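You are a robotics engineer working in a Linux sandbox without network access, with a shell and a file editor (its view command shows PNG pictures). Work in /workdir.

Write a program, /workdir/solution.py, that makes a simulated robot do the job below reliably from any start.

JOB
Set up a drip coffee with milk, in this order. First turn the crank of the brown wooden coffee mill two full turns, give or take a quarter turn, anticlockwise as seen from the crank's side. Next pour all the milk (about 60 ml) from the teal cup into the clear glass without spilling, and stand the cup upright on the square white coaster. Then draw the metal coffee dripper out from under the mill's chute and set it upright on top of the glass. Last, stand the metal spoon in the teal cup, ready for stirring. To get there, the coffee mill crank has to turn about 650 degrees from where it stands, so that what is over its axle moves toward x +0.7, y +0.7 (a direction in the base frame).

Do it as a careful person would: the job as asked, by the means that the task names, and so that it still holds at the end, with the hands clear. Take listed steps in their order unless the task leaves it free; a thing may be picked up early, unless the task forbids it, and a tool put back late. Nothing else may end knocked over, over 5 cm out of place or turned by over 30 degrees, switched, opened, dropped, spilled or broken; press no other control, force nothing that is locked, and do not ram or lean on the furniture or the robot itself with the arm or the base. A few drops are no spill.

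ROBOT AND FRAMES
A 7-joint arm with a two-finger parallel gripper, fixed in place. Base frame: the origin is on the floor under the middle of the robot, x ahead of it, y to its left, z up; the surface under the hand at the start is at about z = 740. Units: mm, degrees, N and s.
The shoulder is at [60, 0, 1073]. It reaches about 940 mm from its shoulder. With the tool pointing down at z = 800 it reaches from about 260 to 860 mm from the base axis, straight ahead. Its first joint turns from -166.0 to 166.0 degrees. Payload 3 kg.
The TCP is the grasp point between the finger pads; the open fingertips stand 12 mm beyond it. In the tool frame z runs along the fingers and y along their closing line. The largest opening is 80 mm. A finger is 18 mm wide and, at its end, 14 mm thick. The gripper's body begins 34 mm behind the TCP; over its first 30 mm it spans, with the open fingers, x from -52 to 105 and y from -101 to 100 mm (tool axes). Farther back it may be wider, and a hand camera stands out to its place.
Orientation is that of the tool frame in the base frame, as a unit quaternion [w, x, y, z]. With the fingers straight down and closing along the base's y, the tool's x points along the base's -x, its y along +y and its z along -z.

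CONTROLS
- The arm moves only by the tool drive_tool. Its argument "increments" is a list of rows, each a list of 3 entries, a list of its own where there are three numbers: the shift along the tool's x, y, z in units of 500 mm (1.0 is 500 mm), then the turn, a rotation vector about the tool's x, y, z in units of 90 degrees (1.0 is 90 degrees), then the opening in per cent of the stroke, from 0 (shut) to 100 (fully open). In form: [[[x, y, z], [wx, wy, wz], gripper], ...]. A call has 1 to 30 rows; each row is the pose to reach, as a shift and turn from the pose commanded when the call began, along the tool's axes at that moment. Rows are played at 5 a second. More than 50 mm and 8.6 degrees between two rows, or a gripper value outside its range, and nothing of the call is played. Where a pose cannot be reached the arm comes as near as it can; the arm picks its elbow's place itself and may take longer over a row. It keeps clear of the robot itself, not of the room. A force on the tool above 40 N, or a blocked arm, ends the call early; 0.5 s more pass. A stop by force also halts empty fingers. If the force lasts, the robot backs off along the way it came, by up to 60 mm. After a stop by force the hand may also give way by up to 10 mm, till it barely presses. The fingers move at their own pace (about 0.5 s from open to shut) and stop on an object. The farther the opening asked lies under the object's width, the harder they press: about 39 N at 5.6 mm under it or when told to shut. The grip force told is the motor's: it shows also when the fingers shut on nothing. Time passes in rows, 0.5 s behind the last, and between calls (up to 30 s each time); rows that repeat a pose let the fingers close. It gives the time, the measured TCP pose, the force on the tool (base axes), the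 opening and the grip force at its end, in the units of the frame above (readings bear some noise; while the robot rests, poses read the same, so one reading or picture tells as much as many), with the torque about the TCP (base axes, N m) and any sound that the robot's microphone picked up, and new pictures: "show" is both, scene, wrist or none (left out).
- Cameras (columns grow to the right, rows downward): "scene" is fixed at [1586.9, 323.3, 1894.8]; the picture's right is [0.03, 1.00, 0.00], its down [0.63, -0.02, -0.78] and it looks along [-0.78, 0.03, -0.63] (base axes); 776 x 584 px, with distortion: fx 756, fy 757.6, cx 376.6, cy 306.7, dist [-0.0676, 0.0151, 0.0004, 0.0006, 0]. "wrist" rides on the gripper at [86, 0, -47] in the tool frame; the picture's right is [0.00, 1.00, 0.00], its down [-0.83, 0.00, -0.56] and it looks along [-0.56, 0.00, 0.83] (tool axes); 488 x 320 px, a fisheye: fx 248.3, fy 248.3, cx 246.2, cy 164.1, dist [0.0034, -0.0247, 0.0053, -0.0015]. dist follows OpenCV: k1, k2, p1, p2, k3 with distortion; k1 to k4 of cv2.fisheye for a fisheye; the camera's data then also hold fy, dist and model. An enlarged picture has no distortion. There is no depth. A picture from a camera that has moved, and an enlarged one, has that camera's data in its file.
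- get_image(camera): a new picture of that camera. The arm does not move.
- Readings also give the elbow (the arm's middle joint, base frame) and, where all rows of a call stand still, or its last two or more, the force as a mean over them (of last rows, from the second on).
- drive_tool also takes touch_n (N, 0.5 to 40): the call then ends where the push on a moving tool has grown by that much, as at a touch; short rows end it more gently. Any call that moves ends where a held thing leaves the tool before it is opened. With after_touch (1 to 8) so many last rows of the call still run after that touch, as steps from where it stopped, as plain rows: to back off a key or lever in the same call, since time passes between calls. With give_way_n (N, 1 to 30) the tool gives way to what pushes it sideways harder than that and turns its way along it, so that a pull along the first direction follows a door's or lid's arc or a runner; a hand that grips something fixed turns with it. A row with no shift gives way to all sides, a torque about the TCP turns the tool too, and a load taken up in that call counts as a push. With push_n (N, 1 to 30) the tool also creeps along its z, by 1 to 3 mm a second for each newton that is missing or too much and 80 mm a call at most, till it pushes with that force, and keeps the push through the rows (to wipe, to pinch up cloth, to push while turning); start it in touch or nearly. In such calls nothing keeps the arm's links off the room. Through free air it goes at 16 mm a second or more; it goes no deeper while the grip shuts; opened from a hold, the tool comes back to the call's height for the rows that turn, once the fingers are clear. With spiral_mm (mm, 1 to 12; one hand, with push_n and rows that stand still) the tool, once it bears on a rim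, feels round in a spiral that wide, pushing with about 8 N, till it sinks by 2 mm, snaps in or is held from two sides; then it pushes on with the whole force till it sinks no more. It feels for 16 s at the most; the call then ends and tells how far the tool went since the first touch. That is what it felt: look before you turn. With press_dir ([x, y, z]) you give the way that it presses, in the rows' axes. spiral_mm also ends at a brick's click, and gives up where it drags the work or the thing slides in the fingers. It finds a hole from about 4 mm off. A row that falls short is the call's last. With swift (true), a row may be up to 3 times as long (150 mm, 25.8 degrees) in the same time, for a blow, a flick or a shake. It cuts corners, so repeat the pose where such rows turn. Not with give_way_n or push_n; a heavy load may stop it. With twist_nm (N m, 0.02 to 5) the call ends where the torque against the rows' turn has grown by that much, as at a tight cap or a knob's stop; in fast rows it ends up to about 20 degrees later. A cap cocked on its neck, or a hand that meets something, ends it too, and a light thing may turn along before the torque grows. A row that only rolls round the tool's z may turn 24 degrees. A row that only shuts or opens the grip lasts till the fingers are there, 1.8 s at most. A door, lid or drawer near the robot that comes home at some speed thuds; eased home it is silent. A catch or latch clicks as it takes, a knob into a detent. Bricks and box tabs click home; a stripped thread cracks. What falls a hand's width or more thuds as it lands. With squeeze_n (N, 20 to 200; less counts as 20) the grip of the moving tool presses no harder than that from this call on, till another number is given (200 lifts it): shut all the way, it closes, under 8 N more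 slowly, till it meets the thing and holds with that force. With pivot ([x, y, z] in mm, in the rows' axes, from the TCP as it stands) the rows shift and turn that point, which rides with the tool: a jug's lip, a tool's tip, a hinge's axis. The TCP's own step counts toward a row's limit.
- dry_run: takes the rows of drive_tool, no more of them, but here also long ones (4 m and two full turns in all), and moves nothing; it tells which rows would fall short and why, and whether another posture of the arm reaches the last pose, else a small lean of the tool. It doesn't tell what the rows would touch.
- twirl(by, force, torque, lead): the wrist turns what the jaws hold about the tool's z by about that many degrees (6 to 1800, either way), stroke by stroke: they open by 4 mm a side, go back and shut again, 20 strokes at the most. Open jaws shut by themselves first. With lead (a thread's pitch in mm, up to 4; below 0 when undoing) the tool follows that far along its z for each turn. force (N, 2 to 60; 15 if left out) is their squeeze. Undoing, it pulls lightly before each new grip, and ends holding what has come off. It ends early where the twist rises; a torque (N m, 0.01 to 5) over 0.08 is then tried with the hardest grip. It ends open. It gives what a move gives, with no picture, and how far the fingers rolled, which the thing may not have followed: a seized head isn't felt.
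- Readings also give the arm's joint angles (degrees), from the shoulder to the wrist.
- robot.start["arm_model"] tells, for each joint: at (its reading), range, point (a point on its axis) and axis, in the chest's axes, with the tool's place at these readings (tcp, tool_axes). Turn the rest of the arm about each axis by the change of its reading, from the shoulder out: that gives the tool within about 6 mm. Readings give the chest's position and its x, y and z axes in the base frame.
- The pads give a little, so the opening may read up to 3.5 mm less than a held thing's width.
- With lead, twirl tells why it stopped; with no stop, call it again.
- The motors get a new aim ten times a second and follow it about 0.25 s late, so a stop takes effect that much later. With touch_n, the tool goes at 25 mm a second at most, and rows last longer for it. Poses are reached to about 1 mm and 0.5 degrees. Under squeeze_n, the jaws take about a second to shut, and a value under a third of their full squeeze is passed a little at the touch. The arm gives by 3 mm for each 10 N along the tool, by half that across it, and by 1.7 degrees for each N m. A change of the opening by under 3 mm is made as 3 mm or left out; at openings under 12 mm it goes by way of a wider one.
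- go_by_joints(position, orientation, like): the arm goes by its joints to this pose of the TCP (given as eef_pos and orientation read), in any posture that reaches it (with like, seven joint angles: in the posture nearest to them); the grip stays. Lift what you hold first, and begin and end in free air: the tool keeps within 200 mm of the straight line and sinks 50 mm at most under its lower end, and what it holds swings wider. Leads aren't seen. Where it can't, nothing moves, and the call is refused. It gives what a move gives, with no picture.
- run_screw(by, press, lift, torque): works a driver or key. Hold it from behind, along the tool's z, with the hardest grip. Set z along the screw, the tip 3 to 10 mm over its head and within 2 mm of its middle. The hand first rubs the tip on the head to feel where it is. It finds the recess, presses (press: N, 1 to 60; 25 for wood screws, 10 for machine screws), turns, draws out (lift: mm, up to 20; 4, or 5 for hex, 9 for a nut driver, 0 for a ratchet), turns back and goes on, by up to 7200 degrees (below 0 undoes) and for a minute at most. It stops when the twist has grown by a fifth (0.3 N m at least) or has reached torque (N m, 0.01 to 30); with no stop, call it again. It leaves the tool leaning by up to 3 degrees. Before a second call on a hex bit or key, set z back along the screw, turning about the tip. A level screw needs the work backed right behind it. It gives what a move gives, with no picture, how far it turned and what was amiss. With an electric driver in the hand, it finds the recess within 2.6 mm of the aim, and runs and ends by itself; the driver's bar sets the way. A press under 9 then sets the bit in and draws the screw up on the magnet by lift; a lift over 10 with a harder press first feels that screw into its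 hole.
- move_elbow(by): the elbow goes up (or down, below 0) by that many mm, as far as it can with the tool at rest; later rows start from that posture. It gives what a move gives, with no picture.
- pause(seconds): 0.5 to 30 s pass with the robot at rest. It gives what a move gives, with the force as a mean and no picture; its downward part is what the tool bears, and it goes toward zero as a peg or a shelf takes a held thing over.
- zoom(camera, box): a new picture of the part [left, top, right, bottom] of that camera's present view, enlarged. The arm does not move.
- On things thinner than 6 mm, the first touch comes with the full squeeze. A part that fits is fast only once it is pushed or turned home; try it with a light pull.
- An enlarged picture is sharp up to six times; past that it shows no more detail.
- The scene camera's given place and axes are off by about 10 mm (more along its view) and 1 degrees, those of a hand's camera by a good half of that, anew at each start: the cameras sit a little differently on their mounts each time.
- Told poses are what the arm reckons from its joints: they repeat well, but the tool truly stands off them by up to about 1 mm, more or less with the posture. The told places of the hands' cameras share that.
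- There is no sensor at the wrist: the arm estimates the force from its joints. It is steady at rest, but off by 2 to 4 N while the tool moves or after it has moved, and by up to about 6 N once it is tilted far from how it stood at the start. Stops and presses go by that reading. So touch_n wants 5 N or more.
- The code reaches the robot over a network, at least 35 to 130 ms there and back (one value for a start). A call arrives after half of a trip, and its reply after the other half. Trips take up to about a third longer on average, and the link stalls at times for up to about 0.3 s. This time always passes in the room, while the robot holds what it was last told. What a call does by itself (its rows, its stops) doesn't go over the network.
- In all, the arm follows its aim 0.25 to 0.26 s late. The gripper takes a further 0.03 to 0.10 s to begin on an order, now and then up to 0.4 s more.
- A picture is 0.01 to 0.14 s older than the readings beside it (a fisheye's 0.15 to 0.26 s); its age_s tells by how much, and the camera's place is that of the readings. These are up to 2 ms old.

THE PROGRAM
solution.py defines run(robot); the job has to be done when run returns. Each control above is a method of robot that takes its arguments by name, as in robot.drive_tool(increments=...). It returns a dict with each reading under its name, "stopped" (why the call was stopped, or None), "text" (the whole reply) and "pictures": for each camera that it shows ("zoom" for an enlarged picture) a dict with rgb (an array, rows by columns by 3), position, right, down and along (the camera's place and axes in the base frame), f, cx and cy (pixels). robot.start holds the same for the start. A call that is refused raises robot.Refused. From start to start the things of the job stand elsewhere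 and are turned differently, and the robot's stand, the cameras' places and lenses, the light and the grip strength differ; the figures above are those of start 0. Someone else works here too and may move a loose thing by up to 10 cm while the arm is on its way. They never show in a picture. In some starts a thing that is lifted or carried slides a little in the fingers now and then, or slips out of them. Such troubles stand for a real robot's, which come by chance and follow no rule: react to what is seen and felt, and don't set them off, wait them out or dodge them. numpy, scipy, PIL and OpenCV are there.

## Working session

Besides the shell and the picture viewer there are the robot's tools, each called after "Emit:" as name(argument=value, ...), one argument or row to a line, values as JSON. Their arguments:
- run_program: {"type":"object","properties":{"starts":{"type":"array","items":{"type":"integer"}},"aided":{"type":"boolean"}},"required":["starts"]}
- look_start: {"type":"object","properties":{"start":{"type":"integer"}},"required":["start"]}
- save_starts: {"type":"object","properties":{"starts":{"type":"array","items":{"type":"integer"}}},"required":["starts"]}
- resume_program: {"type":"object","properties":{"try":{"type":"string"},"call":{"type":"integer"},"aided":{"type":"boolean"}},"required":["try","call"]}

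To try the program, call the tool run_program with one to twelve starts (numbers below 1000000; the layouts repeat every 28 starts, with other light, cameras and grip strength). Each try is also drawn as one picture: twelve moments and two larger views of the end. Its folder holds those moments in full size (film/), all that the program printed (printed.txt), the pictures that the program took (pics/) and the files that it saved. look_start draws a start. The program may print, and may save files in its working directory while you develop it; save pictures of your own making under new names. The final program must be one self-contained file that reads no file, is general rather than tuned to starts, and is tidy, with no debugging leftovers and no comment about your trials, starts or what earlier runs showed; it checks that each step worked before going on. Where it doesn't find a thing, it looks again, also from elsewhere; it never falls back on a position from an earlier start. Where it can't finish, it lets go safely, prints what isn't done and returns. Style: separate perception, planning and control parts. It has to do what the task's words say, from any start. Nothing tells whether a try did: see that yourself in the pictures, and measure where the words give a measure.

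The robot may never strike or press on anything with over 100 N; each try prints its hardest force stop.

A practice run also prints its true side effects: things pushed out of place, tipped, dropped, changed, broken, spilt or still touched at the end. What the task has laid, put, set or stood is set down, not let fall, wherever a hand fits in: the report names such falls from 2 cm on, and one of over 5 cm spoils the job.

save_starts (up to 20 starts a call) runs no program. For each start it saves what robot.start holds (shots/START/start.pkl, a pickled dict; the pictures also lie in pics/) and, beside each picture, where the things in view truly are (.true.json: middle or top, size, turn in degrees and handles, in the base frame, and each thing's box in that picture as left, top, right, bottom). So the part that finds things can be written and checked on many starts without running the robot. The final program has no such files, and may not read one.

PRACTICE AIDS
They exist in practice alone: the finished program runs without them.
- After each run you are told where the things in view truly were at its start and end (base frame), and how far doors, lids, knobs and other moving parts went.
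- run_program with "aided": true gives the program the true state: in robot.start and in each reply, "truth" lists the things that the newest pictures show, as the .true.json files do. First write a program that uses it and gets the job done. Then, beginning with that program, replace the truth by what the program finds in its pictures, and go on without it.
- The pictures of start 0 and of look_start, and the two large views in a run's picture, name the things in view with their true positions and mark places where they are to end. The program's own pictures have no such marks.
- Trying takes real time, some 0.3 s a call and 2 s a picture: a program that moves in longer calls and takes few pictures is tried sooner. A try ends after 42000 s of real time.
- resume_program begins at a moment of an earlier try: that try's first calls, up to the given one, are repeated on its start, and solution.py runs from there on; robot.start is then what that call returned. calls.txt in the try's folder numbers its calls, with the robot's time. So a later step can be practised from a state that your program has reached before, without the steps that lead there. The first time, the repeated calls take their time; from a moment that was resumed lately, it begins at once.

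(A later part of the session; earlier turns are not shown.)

```bash
cd /workdir; ls; ls src dev; wc -l src/*; cat dev/mk.sh
```

```text
dev
pics
runs
shots
solution.py
src
start0
tab.py
dev:
C.npy
aided.py
cam0.py
crank_search.py
cs2.py
cs3.py
cs4.py
ed.py
explore1.py
explore2.py
explore3.py
geo1.py
geo2.py
geo3.py
geo4.py
geo5.py
k1.py
lib0.py
lib1.py
logger.py
mk.sh
mk_aided.sh
mont.py
mont2.py
nulltest.py
p2.py
plantest.py
pt.py
t1.py
t10.py
t11.py
t12.py
t13.py
t14.py
t15.py
t16.py
t17.py
t18.py
t19.py
t2.py
t3.py
t4.py
t5.py
t6.py
t7.py
t8.py
t9.py
t_crank.py
tab2.py
tab3.py
truthscene.py

src:
a_head.py
b1_view.py
b2_find.py
b3_room.py
b4_scene.py
c_plan.py
d_control.py
  210 src/a_head.py
  101 src/b1_view.py
  137 src/b2_find.py
  106 src/b3_room.py
  164 src/b4_scene.py
  465 src/c_plan.py
  419 src/d_control.py
 1602 total
cd /workdir; cat src/a_head.py src/b1_view.py src/b2_find.py src/b3_room.py src/b4_scene.py > /tmp/sol.py; printf '\n\n' >> /tmp/sol.py; cat src/c_plan.py >> /tmp/sol.py; printf '\n' >> /tmp/sol.py; cat src/d_control.py >> /tmp/sol.py
python - "$@" <<'P'
import re,sys,ast
s=open('/tmp/sol.py').read()
s=re.sub(r'\n+(\n(?:def |class |# =====[^\n]*\n# [A-Z]))',r'\n\n\1',s)
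s=re.sub(r'\n{4,}','\n\n\n',s)
if 'dev' in sys.argv: s+=open('/workdir/dev/logger.py').read()
ast.parse(s); open('/workdir/solution.py','w').write(s); print(s.count('\n'),'lines')
P
```

```bash
cd /workdir; cat src/a_head.py src/b1_view.py src/b2_find.py
```

```text
"""Set up a drip coffee: grind, pour the milk, set the dripper on the glass, stand the spoon in the cup.

The parts are: geometry and shapes, perception, planning, control.  Units are mm and degrees,
and a pose is a 4 x 4 matrix in the base frame.
"""
from collections import namedtuple
from contextlib import suppress
from itertools import combinations, product

import cv2
import numpy as np
from scipy import ndimage
from scipy.optimize import least_squares
from scipy.spatial.transform import Rotation


class Trouble(Exception):
    """A step went otherwise than planned."""


# ======================================================================================
# Geometry and shapes
# ======================================================================================

X, Y, Z = np.eye(3)


def unit(v):
    return v / np.maximum(np.linalg.norm(v, axis=-1, keepdims=True), 1e-9)


def heading(azimuth):
    a = np.radians(azimuth)
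    return np.stack([np.cos(a), np.sin(a), np.zeros_like(a)], -1)


def bearing(v):
    return np.degrees(np.arctan2(v[1], v[0]))


def wrap(angle):
    return (angle + 180) % 360 - 180


def shift(v):
    pose = np.eye(4)
    pose[:3, 3] = v
    return pose


def turn(axis, angle=1.0):
    pose = np.eye(4)
    pose[:3, :3] = Rotation.from_rotvec(np.radians(angle) * np.asarray(axis, float)).as_matrix()
    return pose


def inverse(pose):
    return np.linalg.inv(pose)


def carry(pose, points):
    """Points given in a pose's own frame, in the outer frame."""
    return points @ np.swapaxes(pose[..., :3, :3], -1, -2) + (pose[..., None, :3, 3] if pose.ndim > 2 else pose[:3, 3])


def standing(point, azimuth=0.0):
    return shift(point) @ turn(Z, azimuth)


def tool_pose(point, azimuth, pitch):
    """Fingers toward the azimuth and pitched down from level, where the camera is on top."""
    level = np.array([[0, 0, 1, 0], [0, -1, 0, 0], [1, 0, 0, 0], [0, 0, 0, 1.0]])
    return standing(point, azimuth) @ turn(Y, pitch) @ level


def aim(pose):
    """Azimuth and pitch of a tool pose."""
    return bearing(np.cross(Z, pose[:3, 1])), np.degrees(np.arctan2(-pose[2, 2], pose[2, 0]))


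def apart(a, b):
    """Distance and angle between poses."""
    trace = np.einsum('...ij,...ij', a[..., :3, :3], b[..., :3, :3])
    return (np.linalg.norm(a[..., :3, 3] - b[..., :3, 3], axis=-1),
            np.degrees(np.arccos(np.clip((trace - 1) / 2, -1, 1))))


def resample(ways, step, step_angle):
    """Straight steps along ways (n ways of k poses each), without their first poses."""
    steps = []
    for a, b in zip(np.swapaxes(ways, 0, 1)[:-1], np.swapaxes(ways, 0, 1)[1:]):
        length, angle = apart(a, b)
        count = int(np.ceil(max(length.max() / step, angle.max() / step_angle, 0.5)))
        spin = Rotation.from_matrix(np.swapaxes(a[:, :3, :3], 1, 2) @ b[:, :3, :3]).as_rotvec()
        for share in np.arange(1, count + 1) / count:
            poses = a + (b - a) * share
            poses[:, :3, :3] = a[:, :3, :3] @ Rotation.from_rotvec(spin * share).as_matrix()
            steps.append(poses)
    return np.stack(steps, 1)


def disc(middle, radius, step):
    line = np.arange(-(radius // step), radius // step + 1.0) * step
    spots = np.stack(np.meshgrid(line, line, [0]), -1).reshape(-1, 3)
    return spots[np.linalg.norm(spots, axis=1) <= radius] + middle


def upright(spots, azimuths):
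    """Poses at each spot, turned each way."""
    poses = np.tile(np.float32([turn(Z, azimuth) for azimuth in azimuths]), (len(spots), 1, 1))
    poses[:, :3, 3] = np.repeat(spots, len(azimuths), 0)
    return poses


# A thing's own frame has its origin under its middle, on what it stands on.  The mill's x runs
# along the axle, away from the crank, and its y toward its back; the spoon's x toward its bowl.
TABLE = 740.0
Box = namedtuple('Box', 'low high')
Drum = namedtuple('Drum', 'bottom top bottom_radius top_radius')

CUP = Drum(0, 100, 27, 35)
GLASS = Drum(0, 95, 31, 36)
DRIPPER = Drum(0, 60, 31, 32)
FLANGE = Drum(0, 3, 50, 50)
COASTER = Box((-45, -45, 0), (45, 45, 4))
HANDLE = Box((-80, -5, 0), (32, 5, 10))
BOWL = Box((32, -17, 0), (80, 17, 10))
MILL_BASE = Box((-70, -65, 0), (70, 70, 12))
MILL_BACK = Box((-70, 48, 12), (70, 70, 135))
MILL_HEAD = Box((-50, -45, 125), (50, 45, 165))
HOPPER = Drum(165, 217, 22, 45)
CHUTE = Box((-11, -26, 105), (11, 0, 125))
UNDER_CHUTE = np.array([0, -15, 12.0])

# The crank's frame lies on the axle, with its z along the crank's arm.
AXLE = np.array([0, -5, 142.0])
CRANK_RADIUS = 55.0
CRANK_ARM = Box((-81, -8, -8), (-75, 8, 63))
KNOB = Box((-121, -10, 45), (-81, 10, 65))

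SOLIDS = {'mill': [MILL_BASE, MILL_BACK, MILL_HEAD, HOPPER, CHUTE], 'crank': [CRANK_ARM, KNOB],
          'cup': [CUP], 'glass': [GLASS], 'dripper': [DRIPPER, FLANGE], 'coaster': [COASTER],
          'spoon': [HANDLE, BOWL]}

CAMERA_PLACE, CAMERA_TILT = np.array([86, 0, -47.0]), 34.0      # in the tool frame
FINGER_BALLS = 12       # the first of the hand's balls


def crank_pose(mill, angle):
    """The angle counts from straight up, anticlockwise as seen from the crank's side."""
    return mill @ shift(AXLE) @ turn(X, -angle)


def displacement(name, a, b):
    """How far a thing has moved between two poses; only the spoon's turn counts."""
    points = np.outer([-60, 60] if name == 'spoon' else [0], X)
    return np.linalg.norm(carry(a, points) - carry(b, points), axis=1).max()


def distance_to(solid, points):
    """Signed distance from points, given in the solid's frame, to a box or a drum."""
    if isinstance(solid, Box):
        low, high = np.float32(solid.low), np.float32(solid.high)
        out = [np.maximum(low[i] - points[..., i], points[..., i] - high[i]) for i in range(3)]
    else:
        z = points[..., 2]
        share = np.clip((z - solid.bottom) / (solid.top - solid.bottom), 0, 1)
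        radius = solid.bottom_radius + share * (solid.top_radius - solid.bottom_radius)
        out = [np.hypot(points[..., 0], points[..., 1]) - radius, np.maximum(solid.bottom - z, z - solid.top)]
    return np.sqrt(sum(np.maximum(o, 0) ** 2 for o in out)) + np.minimum(np.maximum.reduce(out), 0)


def balls(xs, ys, zs, radius):
    return np.array([(x, y, z, radius) for x in xs for y in ys for z in zs], float)


def moved(pose, spheres):
    """Balls given in the frame of a pose, or of each of many poses, in the outer frame."""
    centres = carry(pose, spheres[:, :3])
    return np.concatenate([centres, np.broadcast_to(spheres[:, 3:], centres.shape[:-1] + (1,))], -1)


def hand_balls(opening):
    """The hand and wrist as balls (x, y, z, radius) in the tool frame."""
    pad = np.array([-1, 1]) * opening / 2
    out = np.array([-1, 1])
    return np.vstack([
        balls([-5, 5], np.r_[pad + 4 * out, pad + 10 * out], [8], 4), balls([0], pad + 9 * out, [-4], 9),
        balls([0], pad + 14 * out, [-21], 13),
        balls([0], np.linspace(-79, 79, 7), [-58, -80], 22), balls([-12, 12], np.linspace(-93, 93, 9), [-44], 8),
        balls([-48], [-16, 0, 16], [-43, -79], 4), balls([-41], [-9, 9], [-61], 11),
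        balls([96], [-12, 12], [-43], 3), balls([109], [-12, 12], [-62], 3), balls([77], [-12, 12], [-57], 3),
        balls([93], [0], [-59], 15), balls([68], [0], [-70], 10), balls([45], [0], [-80], 10),
        balls([0], [0], [-125, -155], 46), balls([0], [-55, 55], [-126], 34), balls([0], [0], [-207], 56)])


def thing_balls(name):
    """A thing that is carried, as balls in its own frame."""
    if name == 'spoon':
        return np.vstack([balls(np.linspace(-75, 25, 6), [0], [5], 5), balls([45, 67], [-9, 9], [6], 7),
                          balls([75], [0], [6], 5)])
    rings = []
    for drum in SOLIDS[name]:
        for share in (0.03, 0.35, 0.66, 0.97) if drum.top > 10 else (0.5,):
            radius = drum.bottom_radius + share * (drum.top_radius - drum.bottom_radius)
            centres = heading(np.arange(0, 360, 30)) * (radius - 2) + Z * share * drum.top
            rings.append(np.c_[centres, np.full(12, 2)])
    return np.vstack(rings)


# ======================================================================================
# Perception
# ======================================================================================

class View:
    """A picture of the wrist camera, as logarithms of its colours, with the hand blanked out."""

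    def __init__(self, picture, tool, opening, mount):
        self.rgb, self.tool = picture['rgb'], tool
        self.lens = np.float32(picture['dist']) if picture.get('model') == 'fisheye' else None
        self.focal = np.float32([picture['f'], picture.get('fy', picture['f'])])
        self.centre = np.float32([picture['cx'], picture['cy']])
        told = shift(picture['position'])
        told[:3, :3] = Rotation.from_matrix(np.c_[picture['right'], picture['down'], picture['along']]).as_matrix()
        self.in_tool = inverse(tool) @ told
        self.remount(mount)
        self.logs = np.log(np.float32(self.rgb) + 10)
        self.open = np.ones(self.rgb.shape[:2], np.uint8)
        self.blurred = {}
        if self.lens is not None:
            rows, columns = np.indices(self.open.shape)
            self.open[np.hypot(columns - self.centre[0], rows - self.centre[1]) > 1.02 * self.focal[0]] = 0
        for ball in moved(tool, hand_balls(opening)[:FINGER_BALLS]):
            self.blank(ball[None] + [0, 0, 0, 1.5])

    def remount(self, mount):
        """The mount is how the camera truly sits, against where it is told to be, in the tool frame."""
        self.pose = self.tool @ mount @ self.in_tool
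        self.eye, self.from_base = self.pose[:3, 3], np.float32(inverse(self.pose))

    def blank(self, spheres):
        """Take no notice of the part of the picture that the balls span."""
        shells = spheres[:, None, :3] + spheres[:, None, 3:] * heading(np.arange(0, 360, 30)) @ self.pose[:3, :3].T
        pixels = self.project(shells).reshape(-1, 2).clip(-2000, 2000)
        cv2.fillConvexPoly(self.open, cv2.convexHull(np.int32(pixels)), 0)

    def project(self, points):
        local = carry(self.from_base, np.float32(points))
        x, y, z = local[..., 0], local[..., 1], np.maximum(local[..., 2], 1e-3)
        if self.lens is None:
            scale = 1 / z
        else:
            off = np.sqrt(x * x + y * y) + 1e-6
            angle = np.arctan(off / z)
            scale = angle * np.polyval([*self.lens[::-1], np.float32(1)], angle * angle) / off
        return np.stack([x * scale * self.focal[0] + self.centre[0], y * scale * self.focal[1] + self.centre[1]], -1)

    def rays(self, pixels):
        """Directions in the camera's own frame."""
        flat = (np.reshape(pixels, (-1, 2)) - self.centre) / self.focal
        if self.lens is not None:
            flat = cv2.fisheye.undistortPoints(flat[None], np.eye(3), np.float64(self.lens))[0]
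        return unit(np.c_[flat, np.ones(len(flat))])

    def colours(self, points, blur):
        """Colours at rows of points, blurred by so many mm; not a number where the picture shows none."""
        pixels = blur * self.focal[0] / np.linalg.norm(points[0, 0] - self.eye)
        sigma = 0.5 * 1.4 ** max(0, round(np.log(2 * pixels + 1e-3) / np.log(1.4)))
        if sigma not in self.blurred:
            self.blurred[sigma] = np.where(self.open[..., None], cv2.GaussianBlur(self.logs, None, sigma), np.float32(np.nan))
        return cv2.remap(self.blurred[sigma], self.project(points), None, cv2.INTER_LINEAR, borderValue=[np.nan] * 3)


def calibrate(views):
    """The camera's mount, from features that several views share: their rays have to meet."""
    sift = cv2.SIFT_create(contrastThreshold=0.02, enable_precise_upscale=True)
    features = []
    for view in views:
        spots, marks = sift.detectAndCompute(cv2.cvtColor(view.rgb, cv2.COLOR_RGB2GRAY), view.open)
        features.append((view.rays([spot.pt for spot in spots]), marks))
    pairs, rays = [], []
    for i, j in combinations(range(len(views)), 2):
        if np.linalg.norm(views[i].eye - views[j].eye) > 20:
            for best, second in cv2.BFMatcher().knnMatch(features[i][1], features[j][1], k=2):
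                if best.distance < 0.8 * second.distance:
                    pairs.append((i, j))
                    rays.append((features[i][0][best.queryIdx], features[j][0][best.trainIdx]))
    pairs, rays = np.array(pairs), np.array(rays)

    def mount(error):
        return shift(CAMERA_PLACE + error[:3]) @ turn(error[3:]) @ shift(-CAMERA_PLACE)

    def misses(error):
        poses = np.array([view.tool @ mount(error) @ view.in_tool for view in views])[pairs]
        sights = np.einsum('nkij,nkj->nki', poses[..., :3, :3], rays)
        planes = np.cross(unit(poses[:, 1, :3, 3] - poses[:, 0, :3, 3])[:, None], sights)
        return 400 * (planes[:, 0] * sights[:, 1]).sum(1) / np.sqrt((planes ** 2).sum((1, 2)))

    # The features of one view share the arm's own small errors, so they count as a few measurements only.
    error, spread = np.zeros(6), np.repeat([7, 0.6], 3)
    likely = np.abs(misses(error)) < 16
    doubt = 0.3 * np.sqrt(likely.sum() / (10 * len(views))) / spread

    def residuals(error, scale):
        miss = misses(error)[likely] / scale
        return np.r_[scale * np.sign(miss) * np.sqrt(np.log1p(miss ** 2)), error * doubt]
    for scale in (3, 1, 0.4):
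        error = least_squares(residuals, error, x_scale=spread, args=(scale,)).x
    if (np.abs(misses(error)) < 1).sum() < 60:
        raise Trouble('the pictures share too few features to find how the camera sits')
    return mount(error)

# A thing is recognised by marks.  A mark is two points in the thing's frame and a weighting of
# the colours; it agrees with a picture if the first point has more of that than the second.
TEAL, GREY, BRASS = np.array([-2, 2, 0]), np.array([-2.8, 0, 2.8]), np.array([0, 3.3, -3.3])
PALE, DARK = np.array([0, 0, 2.5]), np.array([-1.4, -0.7, 0])


def ring(radius, z, count=32):
    """Points on an edge, and the way outward at each."""
    outward = heading(np.arange(count) * 360 / count)
    return outward * radius + Z * z, outward


def outline(box, eye, rounding=0, spacing=12):
    """The level edges that bound a box as an eye above sees it."""
    (x0, y0, low), (x1, y1, high) = np.add(box.low, rounding), np.subtract(box.high, rounding)
    corners = np.array([[x0, y0, 0], [x1, y0, 0], [x1, y1, 0], [x0, y1, 0], [x0, y0, 0]], float)
    points, outward = [], []
    for start, end in zip(corners, corners[1:]):
        line = np.linspace(start, end, int(np.linalg.norm(end - start) / spacing) + 2)[1:-1]
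        line += Z * (low if np.cross(end - start, Z) @ (eye - start) > 0 else high)
        outward.append(unit(np.cross(end - start, eye - line)))
        points.append(line + rounding * outward[-1])
    return np.vstack(points), np.vstack(outward)


def rod(start, end, radius, eye, count=5):
    """The two edges that a rod shows to an eye."""
    axis = np.linspace(start, end, count)
    aside = unit(np.cross(np.subtract(end, start), eye - axis))
    return np.vstack([axis + radius * aside, axis - radius * aside]), np.vstack([aside, -aside])


def across(edge, first, second, colour):
    points, outward = edge
    return np.hstack([points + first * outward, points + second * outward, np.tile(colour, (len(points), 1))])


def marks_of(name, gap, eye):
    """The gap is how far a mark's points lie from their edge: wide to search, narrow to measure."""
    def edge(line, colour, depth=10):
        return across(line, -min(gap, depth), gap, colour)

    def ridge(line, colour, width):
        return np.vstack([across(line, 0, side * (width / 2 + gap), colour) for side in (-1, 1)])

    if name == 'cup':
        parts = [edge(ring(35.2, CUP.top, 48), TEAL, 2), across(ring(31.5, CUP.top, 16), -gap, min(gap, 2), DARK),
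                 across(ring(20, CUP.top - 10, 16), 10, 30, TEAL)]
    elif name == 'glass':
        parts = [ridge(ring(34.3, GLASS.top), PALE, 2.5), ridge(ring(30, 3, 8), PALE, 2.5)]
    elif name == 'dripper':
        parts = [across(ring(29.6, DRIPPER.top), -gap, min(gap, 1.3), DARK), edge(ring(49, FLANGE.top), GREY)]
    elif name == 'coaster':
        parts = [edge(outline(COASTER, eye), PALE)]
    elif name == 'spoon':
        outward = heading(np.r_[-162:163:18])
        parts = [edge(rod([-74, 0, 9], [24, 0, 9], 4.8, 1e3 * Z, 9), GREY, 4), edge((np.tile([-80, 0, 9], (3, 1)), -X), GREY),
                 edge((outward * [24.3, 17, 0] + [55, 0, 9], outward), GREY)]
    elif name == 'hopper':
        parts = [edge(ring(44.5, HOPPER.top), BRASS), across(ring(8, HOPPER.top - 25, 8), 25, 0, BRASS)]
    elif name == 'mill':
        parts = [marks_of('hopper', gap, eye), edge(rod(AXLE - 55 * X, AXLE - 72 * X, 4, eye), GREY, 4)]
        parts += [edge(outline(box, eye, rounding, 8), DARK) for box, rounding in ((MILL_BASE, 1), (MILL_HEAD, 5))]
    else:
        near, far = (np.array([x, 0, CRANK_RADIUS]) for x in (KNOB.high[0], KNOB.low[0]))
        end = np.linspace(-6, 6, 4)[:, None] * unit(np.cross(X, eye - far)) + far
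        parts = [edge(rod(near - 6 * X, far + 4 * X, 9.5, eye, 6), DARK), across((end, -X), -gap - 3, gap + 3, DARK)]
    return np.vstack(parts)


def agreement(sightings, poses, blur):
    """How well the marks agree with their views, from -1 to 1, for each of many poses of the thing."""
    total, count = np.zeros(len(poses)), np.zeros(len(poses))
    for view, marks in sightings:
        for part in np.array_split(np.arange(len(poses)), len(poses) // 4000 + 1):
            colours = view.colours(carry(np.float32(poses[part]), np.float32(marks[:, :6]).reshape(-1, 3)), blur)
            response = np.tanh(np.einsum('pmc,mc->pm', colours[:, ::2] - colours[:, 1::2], np.float32(marks[:, 6:])))
            total[part] += np.nansum(response, 1)
            count[part] += np.isfinite(response).sum(1)
    return total / np.maximum(count + 3, 0.4 * max(len(marks) for _, marks in sightings))


def unhidden(view, points, things):
    """Which points the things, given as (name, pose), do not hide from the view."""
    way = points[:, None] + unit(view.eye - points)[:, None] * np.geomspace(5, 300, 22)[:, None]
    ahead = np.linalg.norm(way - points[:, None], axis=-1) < np.linalg.norm(view.eye - points, axis=-1)[:, None]
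    clear = np.ones(len(points), bool)
    for name, pose in things:
        local = carry(inverse(pose), way)
        for solid in SOLIDS[name]:
            clear &= ~(ahead & (distance_to(solid, local) < -1.5)).any(1)
    return clear


def sight(name, views, pose, gap, things=()):
    """Each view with the marks of a thing that it can show."""
    sightings = []
    for view in views:
        marks = marks_of(name, gap, carry(inverse(pose), view.eye))
        sightings.append((view, marks[unhidden(view, carry(pose, (marks[:, :3] + marks[:, 3:6]) / 2), things)]))
    return [(view, marks) for view, marks in sightings if len(marks) > 3]


def refine(name, views, pose, nudges, things):
    """Climb to the pose that agrees best; nudges(size) are the small moves allowed, in the thing's frame."""
    score = 0
    for gap, sizes in ((3, (2, 1)), (1.5, (1, 0.5, 0.25))):
        own = [(name, pose)] if name in ('mill', 'dripper') else []
        sightings = sight(name, views, pose, gap, things + own)
        if not sightings:
            return pose, 0
        for size in sizes:
            moves = np.array([np.eye(4), *nudges(size), *nudges(-size)])
            for _ in range(6):
                scores = agreement(sightings, pose @ moves, gap / 2)
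                pose, score = pose @ moves[scores.argmax()], scores.max()
                if scores.argmax() == 0:
                    break
    return pose, score


def on_the_flat(turning):
    return lambda size: [shift(size * X), shift(size * Y)] + [turn(Z, size)] * turning


def search(name, views, poses, nudges, things, tries=4):
    """The best of many poses, refined, and its agreement."""
    marks = marks_of(name, 4, 1e3 * Z)
    for some, kept in ((marks[::3], len(poses) // 30 + 200), (marks, 200)):
        poses = poses[np.argsort(-agreement([(view, some) for view in views], poses, 2))[:kept]]
    found = []
    while len(poses) and len(found) < tries:
        found.append(refine(name, views, poses[0], nudges, things))
        length, angle = apart(poses, poses[0])
        poses = poses[(length > 12) | (angle > 15)]
    return max(found, key=lambda fit: fit[1])
```

```bash
cd /workdir; cat src/b3_room.py src/b4_scene.py
```

```text
def wood_like(colours, wood):
    """Whether colours could be the table's, in light or shade."""
    off = colours - wood
    return (np.abs(np.diff(off, axis=-1)).max(-1) < 0.14) & (off[..., 1] > -0.7) & (off[..., 1] < 0.4)


def plane_sweep(view, others, wood):
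    """For every second pixel: the point at which the other views match it best, and if it is wood."""
    rows, columns = np.indices(view.open.shape)[:, ::2, ::2]
    sights = np.float32(view.rays(np.stack([columns, rows], -1)) @ view.pose[:3, :3].T).reshape(*rows.shape, 3)
    slopes = sights / np.maximum(-sights[..., 2:], 0.15)
    own = view.colours(view.eye + 400 * sights, 1.5)
    usable = np.isfinite(own[..., 0]) & (sights[..., 2] < -0.15)
    own = np.nan_to_num(own, nan=4)
    guide = own - own.mean(-1, keepdims=True) * 0.6
    offsets = list(product(range(-4, 5, 2), repeat=2))
    kin = [np.exp(-np.abs(np.roll(guide, offset, (0, 1)) - guide).sum(-1) / 0.15) for offset in offsets]
    depths = np.r_[view.eye[2], 1 / np.linspace(1 / (view.eye[2] - TABLE), 1 / 150, 72)]
    costs = []
    for depth in depths:
        misfits = []
        for other in others:
            off = other.colours(np.float32(view.eye + slopes * depth), 1.5) - own
            unseen = np.isnan(off[..., 0])
            off[unseen] = 0
            misfit = np.abs(off - 0.7 * cv2.blur(off.mean(-1), (7, 7))[..., None]).sum(-1)
            misfits.append(cv2.blur(np.where(unseen, np.float32(0.5), np.minimum(misfit, 0.7)), (3, 3)))
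        cost = np.tensordot(np.float32([0.4, 0.4, 0.2]), np.sort(misfits, 0)[:3], 1)
        costs.append(sum(weight * np.roll(cost, offset, (0, 1)) for weight, offset in zip(kin, offsets)) / sum(kin))
    costs, wooden = np.array(costs), wood_like(own, wood)
    costs[:2] -= 0.03       # floor and table are likelier than anything between
    costs[1] -= 0.1 * wooden
    depth = np.where(usable & (costs.min(0) < 0.4), depths[costs.argmin(0)], np.nan)
    return np.dstack([view.eye + slopes * depth[..., None], wooden])


def surface_points(views, wood):
    """Points from the table up on which more views agree than see past them, and which are wood."""
    clouds = []
    for view in views:
        middle = view.eye + 450 * view.pose[:3, 2]
        alike = sorted(views, key=lambda other: np.linalg.norm(other.eye + 450 * other.pose[:3, 2] - middle))
        clouds.append(plane_sweep(view, alike[1:7], wood))
    points = np.concatenate([cloud[cloud[..., 2] > TABLE - 1] for cloud in clouds])
    agree, differ = np.zeros((2, len(points)))
    for view, cloud in zip(views, clouds):
        column, row = np.int32(np.round(view.project(points[:, :3]).clip(-9, 9999) / 2)).T
        inside = (column >= 0) & (column < cloud.shape[1]) & (row >= 0) & (row < cloud.shape[0])
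        beyond = np.where(inside, points[:, 2] - cloud[row * inside, column * inside, 2], np.nan)
        agree += np.abs(beyond) < 10
        differ += beyond > 30
    points = points[(agree >= 2) & (agree > differ + 1)]
    return points[:, :3], points[:, 3] > 0


class Room:
    """Maps of the bare table and of what else stands about."""
    CELL, SIZE = 6.0, np.array([240, 240, 100])

    def __init__(self, middle, points, wooden):
        self.corner = np.float32([*(middle[:2] - self.CELL * self.SIZE[:2] / 2), TABLE])
        inside = (np.abs(points[:, :2] - middle[:2]) < self.CELL * (self.SIZE[:2] / 2 - 1)).all(1)
        self.points, wooden = points[inside], wooden[inside]
        wood = self.tally(self.points[wooden & (self.points[:, 2] < TABLE + 3)])
        other = self.tally(self.points[~wooden & (self.points[:, 2] < TABLE + 15)])
        patches, _ = ndimage.label(ndimage.binary_opening(ndimage.binary_closing(wood > other), iterations=2))
        self.bare = patches == 1 + np.bincount(patches.ravel(), minlength=2)[1:].argmax()
        self.near_table = ndimage.distance_transform_edt(~self.bare) * self.CELL < 60
        self.flat_things = self.near_table & ndimage.binary_dilation(other > wood / 2)
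        self.gaps = self.footings = None

    def cells(self, points):
        cells = np.int32((points - self.corner) / self.CELL + 0.5).clip(0, self.SIZE - 1)
        return cells[..., 0], cells[..., 1], cells[..., 2]

    def tally(self, points):
        counts = np.zeros(self.SIZE[:2])
        np.add.at(counts, self.cells(points)[:2], 1)
        return counts

    def leave_out(self, things):
        """The things of the job, given as (name, pose), have shapes of their own and are no clutter."""
        points = self.points[self.points[:, 2] > TABLE + 8]
        ground = self.corner + self.CELL * np.moveaxis(np.indices((*self.SIZE[:2], 1)), 0, -1)[:, :, 0]
        for name, pose in things:
            for solid in SOLIDS[name]:
                local = carry(inverse(pose), points)
                points = points[np.minimum(distance_to(solid, local), distance_to(solid, local - 20 * Z)) > 16]
                self.bare |= distance_to(solid, carry(inverse(pose), ground)) < 14
        counts = np.zeros(self.SIZE, np.float32)
        np.add.at(counts, self.cells(points), 1)
        sure = (counts > 0) & (ndimage.uniform_filter(counts, 3) * 27 > 5.5)
        filled = np.logical_or.accumulate(sure[..., ::-1], axis=2)[..., ::-1]
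        filled[0, 0, 0] = True
        self.gaps = np.float32(ndimage.distance_transform_edt(~filled) * self.CELL)
        self.footings = ndimage.distance_transform_edt(ndimage.binary_closing(self.bare) & ~filled[..., 0]) * self.CELL

    def gap(self, points):
        """Distance to the clutter."""
        return self.gaps[self.cells(points)]

    def footing(self, points):
        """Distance to the nearest place that is not bare table."""
        return self.footings[self.cells(points)[:2]]


class Scene:
    """Where everything is, as far as the pictures tell."""
    SURE = {'hopper': 0.4, 'mill': 0.65, 'knob': 0.35, 'cup': 0.52, 'glass': 0.42, 'dripper': 0.44, 'coaster': 0.6, 'spoon': 0.52}
    SEARCH = {'coaster': (6, range(0, 90, 10)), 'spoon': (5, range(0, 360, 6))}

    def __init__(self, first_view):
        self.first_view, self.mount = first_view, np.eye(4)
        self.at, self.seen = {}, set()      # seen: found in a picture since it was last handled
        self.room = self.wood = None

    def top(self, name):
        solid = SOLIDS[name][0]
        return carry(self.at[name], Z * (solid.top if isinstance(solid, Drum) else solid.high[2]))

    def stands_on(self, name, other, tolerance):
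        return {name, other} <= self.seen and np.linalg.norm(self.at[name][:3, 3] - self.top(other)) < tolerance

    def opaque(self, *without):
        return [(name, pose) for name, pose in self.at.items() if name not in (*without, 'glass')]

    def support(self, name, points):
        """Height of what a thing would stand on, at each of the points."""
        heights = np.full(len(points), TABLE)
        for other in {'cup': ['coaster'], 'dripper': ['coaster', 'mill', 'glass']}.get(name, []):
            if other in self.at:
                top = self.top(other)[2]
                local = carry(inverse(self.at[other]), points * [1, 1, 0] + Z * (top - 1))
                heights[distance_to(SOLIDS[other][0], local) < 0] = top
        return heights

    def window(self, tool, target, radius):
        """The part of the wrist picture that shows a ball round the target, if that is worth enlarging."""
        view = self.first_view
        target = carry(view.tool @ inverse(tool), target)
        half = view.focal[0] * np.arctan(radius / np.linalg.norm(target - view.eye))
        if half > 140:
            return None
        middle = np.clip(view.project(target), half, np.array(view.open.shape[::-1]) - 1 - half)
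        return [int(edge) for edge in (*(middle - half), *(middle + half))]

    # ---- single things ---------------------------------------------------------------

    def look(self, name, views, middle, radius, where=None):
        """The best fit for a thing upright within the radius, and its agreement."""
        step, azimuths = self.SEARCH.get(name, (4, [bearing(self.at.get(name, np.eye(4))[:3, 0])]))
        spots = disc(middle, radius, step)
        if where is not None and where[self.room.cells(spots)[:2]].any():
            spots = spots[where[self.room.cells(spots)[:2]]]
        spots[:, 2] = self.support(name, spots)
        things = self.opaque(name, *(['mill', 'crank'] if name == 'hopper' else []))
        return search(name, views, upright(spots, azimuths), on_the_flat(name in self.SEARCH), things)

    def find(self, name, views, radius):
        """Update a thing's place, if it is seen within the radius; a fit at its old place needs less agreement."""
        pose, score = self.look(name, views, self.at[name][:3, 3], radius, self.room.near_table)
        if score < self.SURE[name] * (0.7 if displacement(name, pose, self.at[name]) < 8 else 1):
            return False
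        self.at[name] = pose
        self.seen.add(name)
        return True

    def rate(self, part, views, pose, gap, mill):
        """Agreement of the mill or its knob at a pose."""
        sightings = sight(part, views, pose, gap, self.opaque('mill', 'crank') + [('mill', mill)])
        return agreement(sightings, pose[None], gap / 2)[0] if sightings else 0

    def best_crank(self, views, mill, angles, gap):
        return max((self.rate('knob', views, crank_pose(mill, angle), gap, mill), angle) for angle in angles)

    def find_mill(self, views, radius, swing):
        """Update the mill's place, if it is seen within the radius and the swing; tells its crank's angle.

        The mill looks much the same turned by quarters, so the knob decides between them.
        """
        hopper, score = self.look('hopper', views, self.at['mill'][:3, 3], radius)
        if score < self.SURE['hopper']:
            return None
        fits, azimuths = [], bearing(self.at['mill'][:3, 0]) + np.arange(-swing, swing, 5)
        for quarter in np.array_split(upright(hopper[None, :3, 3], azimuths), swing // 45):
            mill = max(quarter, key=lambda pose: self.rate('mill', views, pose, 4, pose))
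            mill, score = refine('mill', views, np.float64(mill), on_the_flat(True), self.opaque('mill', 'crank'))
            knob_score, angle = self.best_crank(views, mill, range(0, 360, 5), 3)
            fits.append((score + knob_score, angle, mill))
        score, angle, mill = max(fits, key=lambda fit: fit[0])
        if score < self.SURE['mill']:
            return None
        self.at['mill'] = mill
        return self.find_crank(views, angle)

    def find_crank(self, views, about):
        """The crank's angle, if its knob is seen near the angle given."""
        score, angle = self.best_crank(views, self.at['mill'], about + np.arange(-20, 21), 1.5)
        if score < self.SURE['knob']:
            return None
        self.at['crank'] = crank_pose(self.at['mill'], angle)
        return angle

    def shows_milk(self, name, views):
        """Whether the bottom of the cup or the glass, seen through its mouth, is paler than wood."""
        floor, top, palest = disc(8 * Z, 20, 4), SOLIDS[name][0].top, []
        for view in views:
            eye = carry(inverse(self.at[name]), view.eye)
            mouth = floor + (eye - floor) * (top - 8) / (eye[2] - 8)
            colours = view.colours(carry(self.at[name], floor)[None], 1)[0]
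            palest += list(colours[(np.hypot(mouth[:, 0], mouth[:, 1]) < 28) & np.isfinite(colours[:, 0])].min(1))
        if len(palest) < 15:
            raise Trouble(f'the bottom of the {name} is not to be seen')
        return np.percentile(palest, 70) > self.wood.min() + 0.35

    def left_at_cup(self, name):
        return name not in self.seen and np.linalg.norm((self.at[name] - self.at['cup'])[:2, 3]) < 70

    def shows_spoon_in_cup(self, views, earlier_views):
        """Whether the handle leans out over the rim: a bar darker than both its sides that was not there before."""
        poses = np.array([self.at['cup'] @ turn(Z, azimuth) @ shift([29, 0, CUP.top]) @ turn(Y, lean)
                          for azimuth in range(0, 360, 3) for lean in range(8, 37, 4)])
        axis = carry(poses, np.outer(np.arange(4, 41, 4), Z))

        def darkness(view):
            aside = 9 * unit(np.cross(poses[:, None, :3, 2], view.eye - axis))
            left, middle, right = (view.colours(axis + side * aside, 1)[..., 0] for side in (-1, 0, 1))
            return np.nan_to_num(np.tanh(4 * (np.minimum(left, right) - middle))).mean(1)
        now, before = (np.mean([darkness(view) for view in some], 0) for some in (views, earlier_views))
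        return (now - np.maximum(before, 0)).max() > 0.4

    @staticmethod
    def spoon_grip(view, grip):
        """How the spoon sits in the fingers now: it can swing about the pads."""
        def swing(angle):
            return shift(grip[:3, 3]) @ turn(Y, angle) @ shift(-grip[:3, 3])
        poses = view.tool @ inverse(grip) @ np.array([swing(angle) for angle in range(-10, 41)])
        pose, score = search('spoon', [view], poses, lambda size: [swing(size), shift(size * Y / 2)], [], 3)
        return inverse(pose) @ view.tool if score > 0.3 else grip

    # ---- the whole table -------------------------------------------------------------

    def sketch(self, views, middle):
        """Find how the camera sits, and first places of the tall things; tells whether all were seen."""
        self.at, self.room, self.mount = {}, None, calibrate(views)
        for view in (self.first_view, *views):
            view.remount(self.mount)
        for name, look in (('mill', 'hopper'), ('cup', 'cup'), ('glass', 'glass')):
            pose, score = self.look(look, views, middle, 1000)
            if score < 0.7 * self.SURE[look]:
                return False
            self.at[name] = pose
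        return True

    def survey(self, views):
        """After a sketch, find the other things and map the room; tells whether all were seen."""
        around = np.concatenate([carry(self.at[name], ring(70, 0)[0]) for name in ('cup', 'glass')])[None]
        self.wood = np.nanmedian(np.concatenate([view.colours(around, 3)[0] for view in views]), 0)
        middle = np.mean([self.at[name][:3, 3] for name in ('mill', 'cup', 'glass')], 0)
        room = self.room = Room(middle, *surface_points(views, self.wood))
        if self.find_mill(views, 20, 180) is not None:
            self.at['dripper'] = self.at['mill'] @ shift(UNDER_CHUTE)
        for name in ('coaster', 'spoon'):
            pose, score = self.look(name, views, middle, 700, room.flat_things)
            if score > 0.7 * self.SURE[name]:
                self.at[name] = pose
        room.leave_out(self.at.items())
        self.seen = set(self.at)
        return len(self.at) == len(SOLIDS)
```

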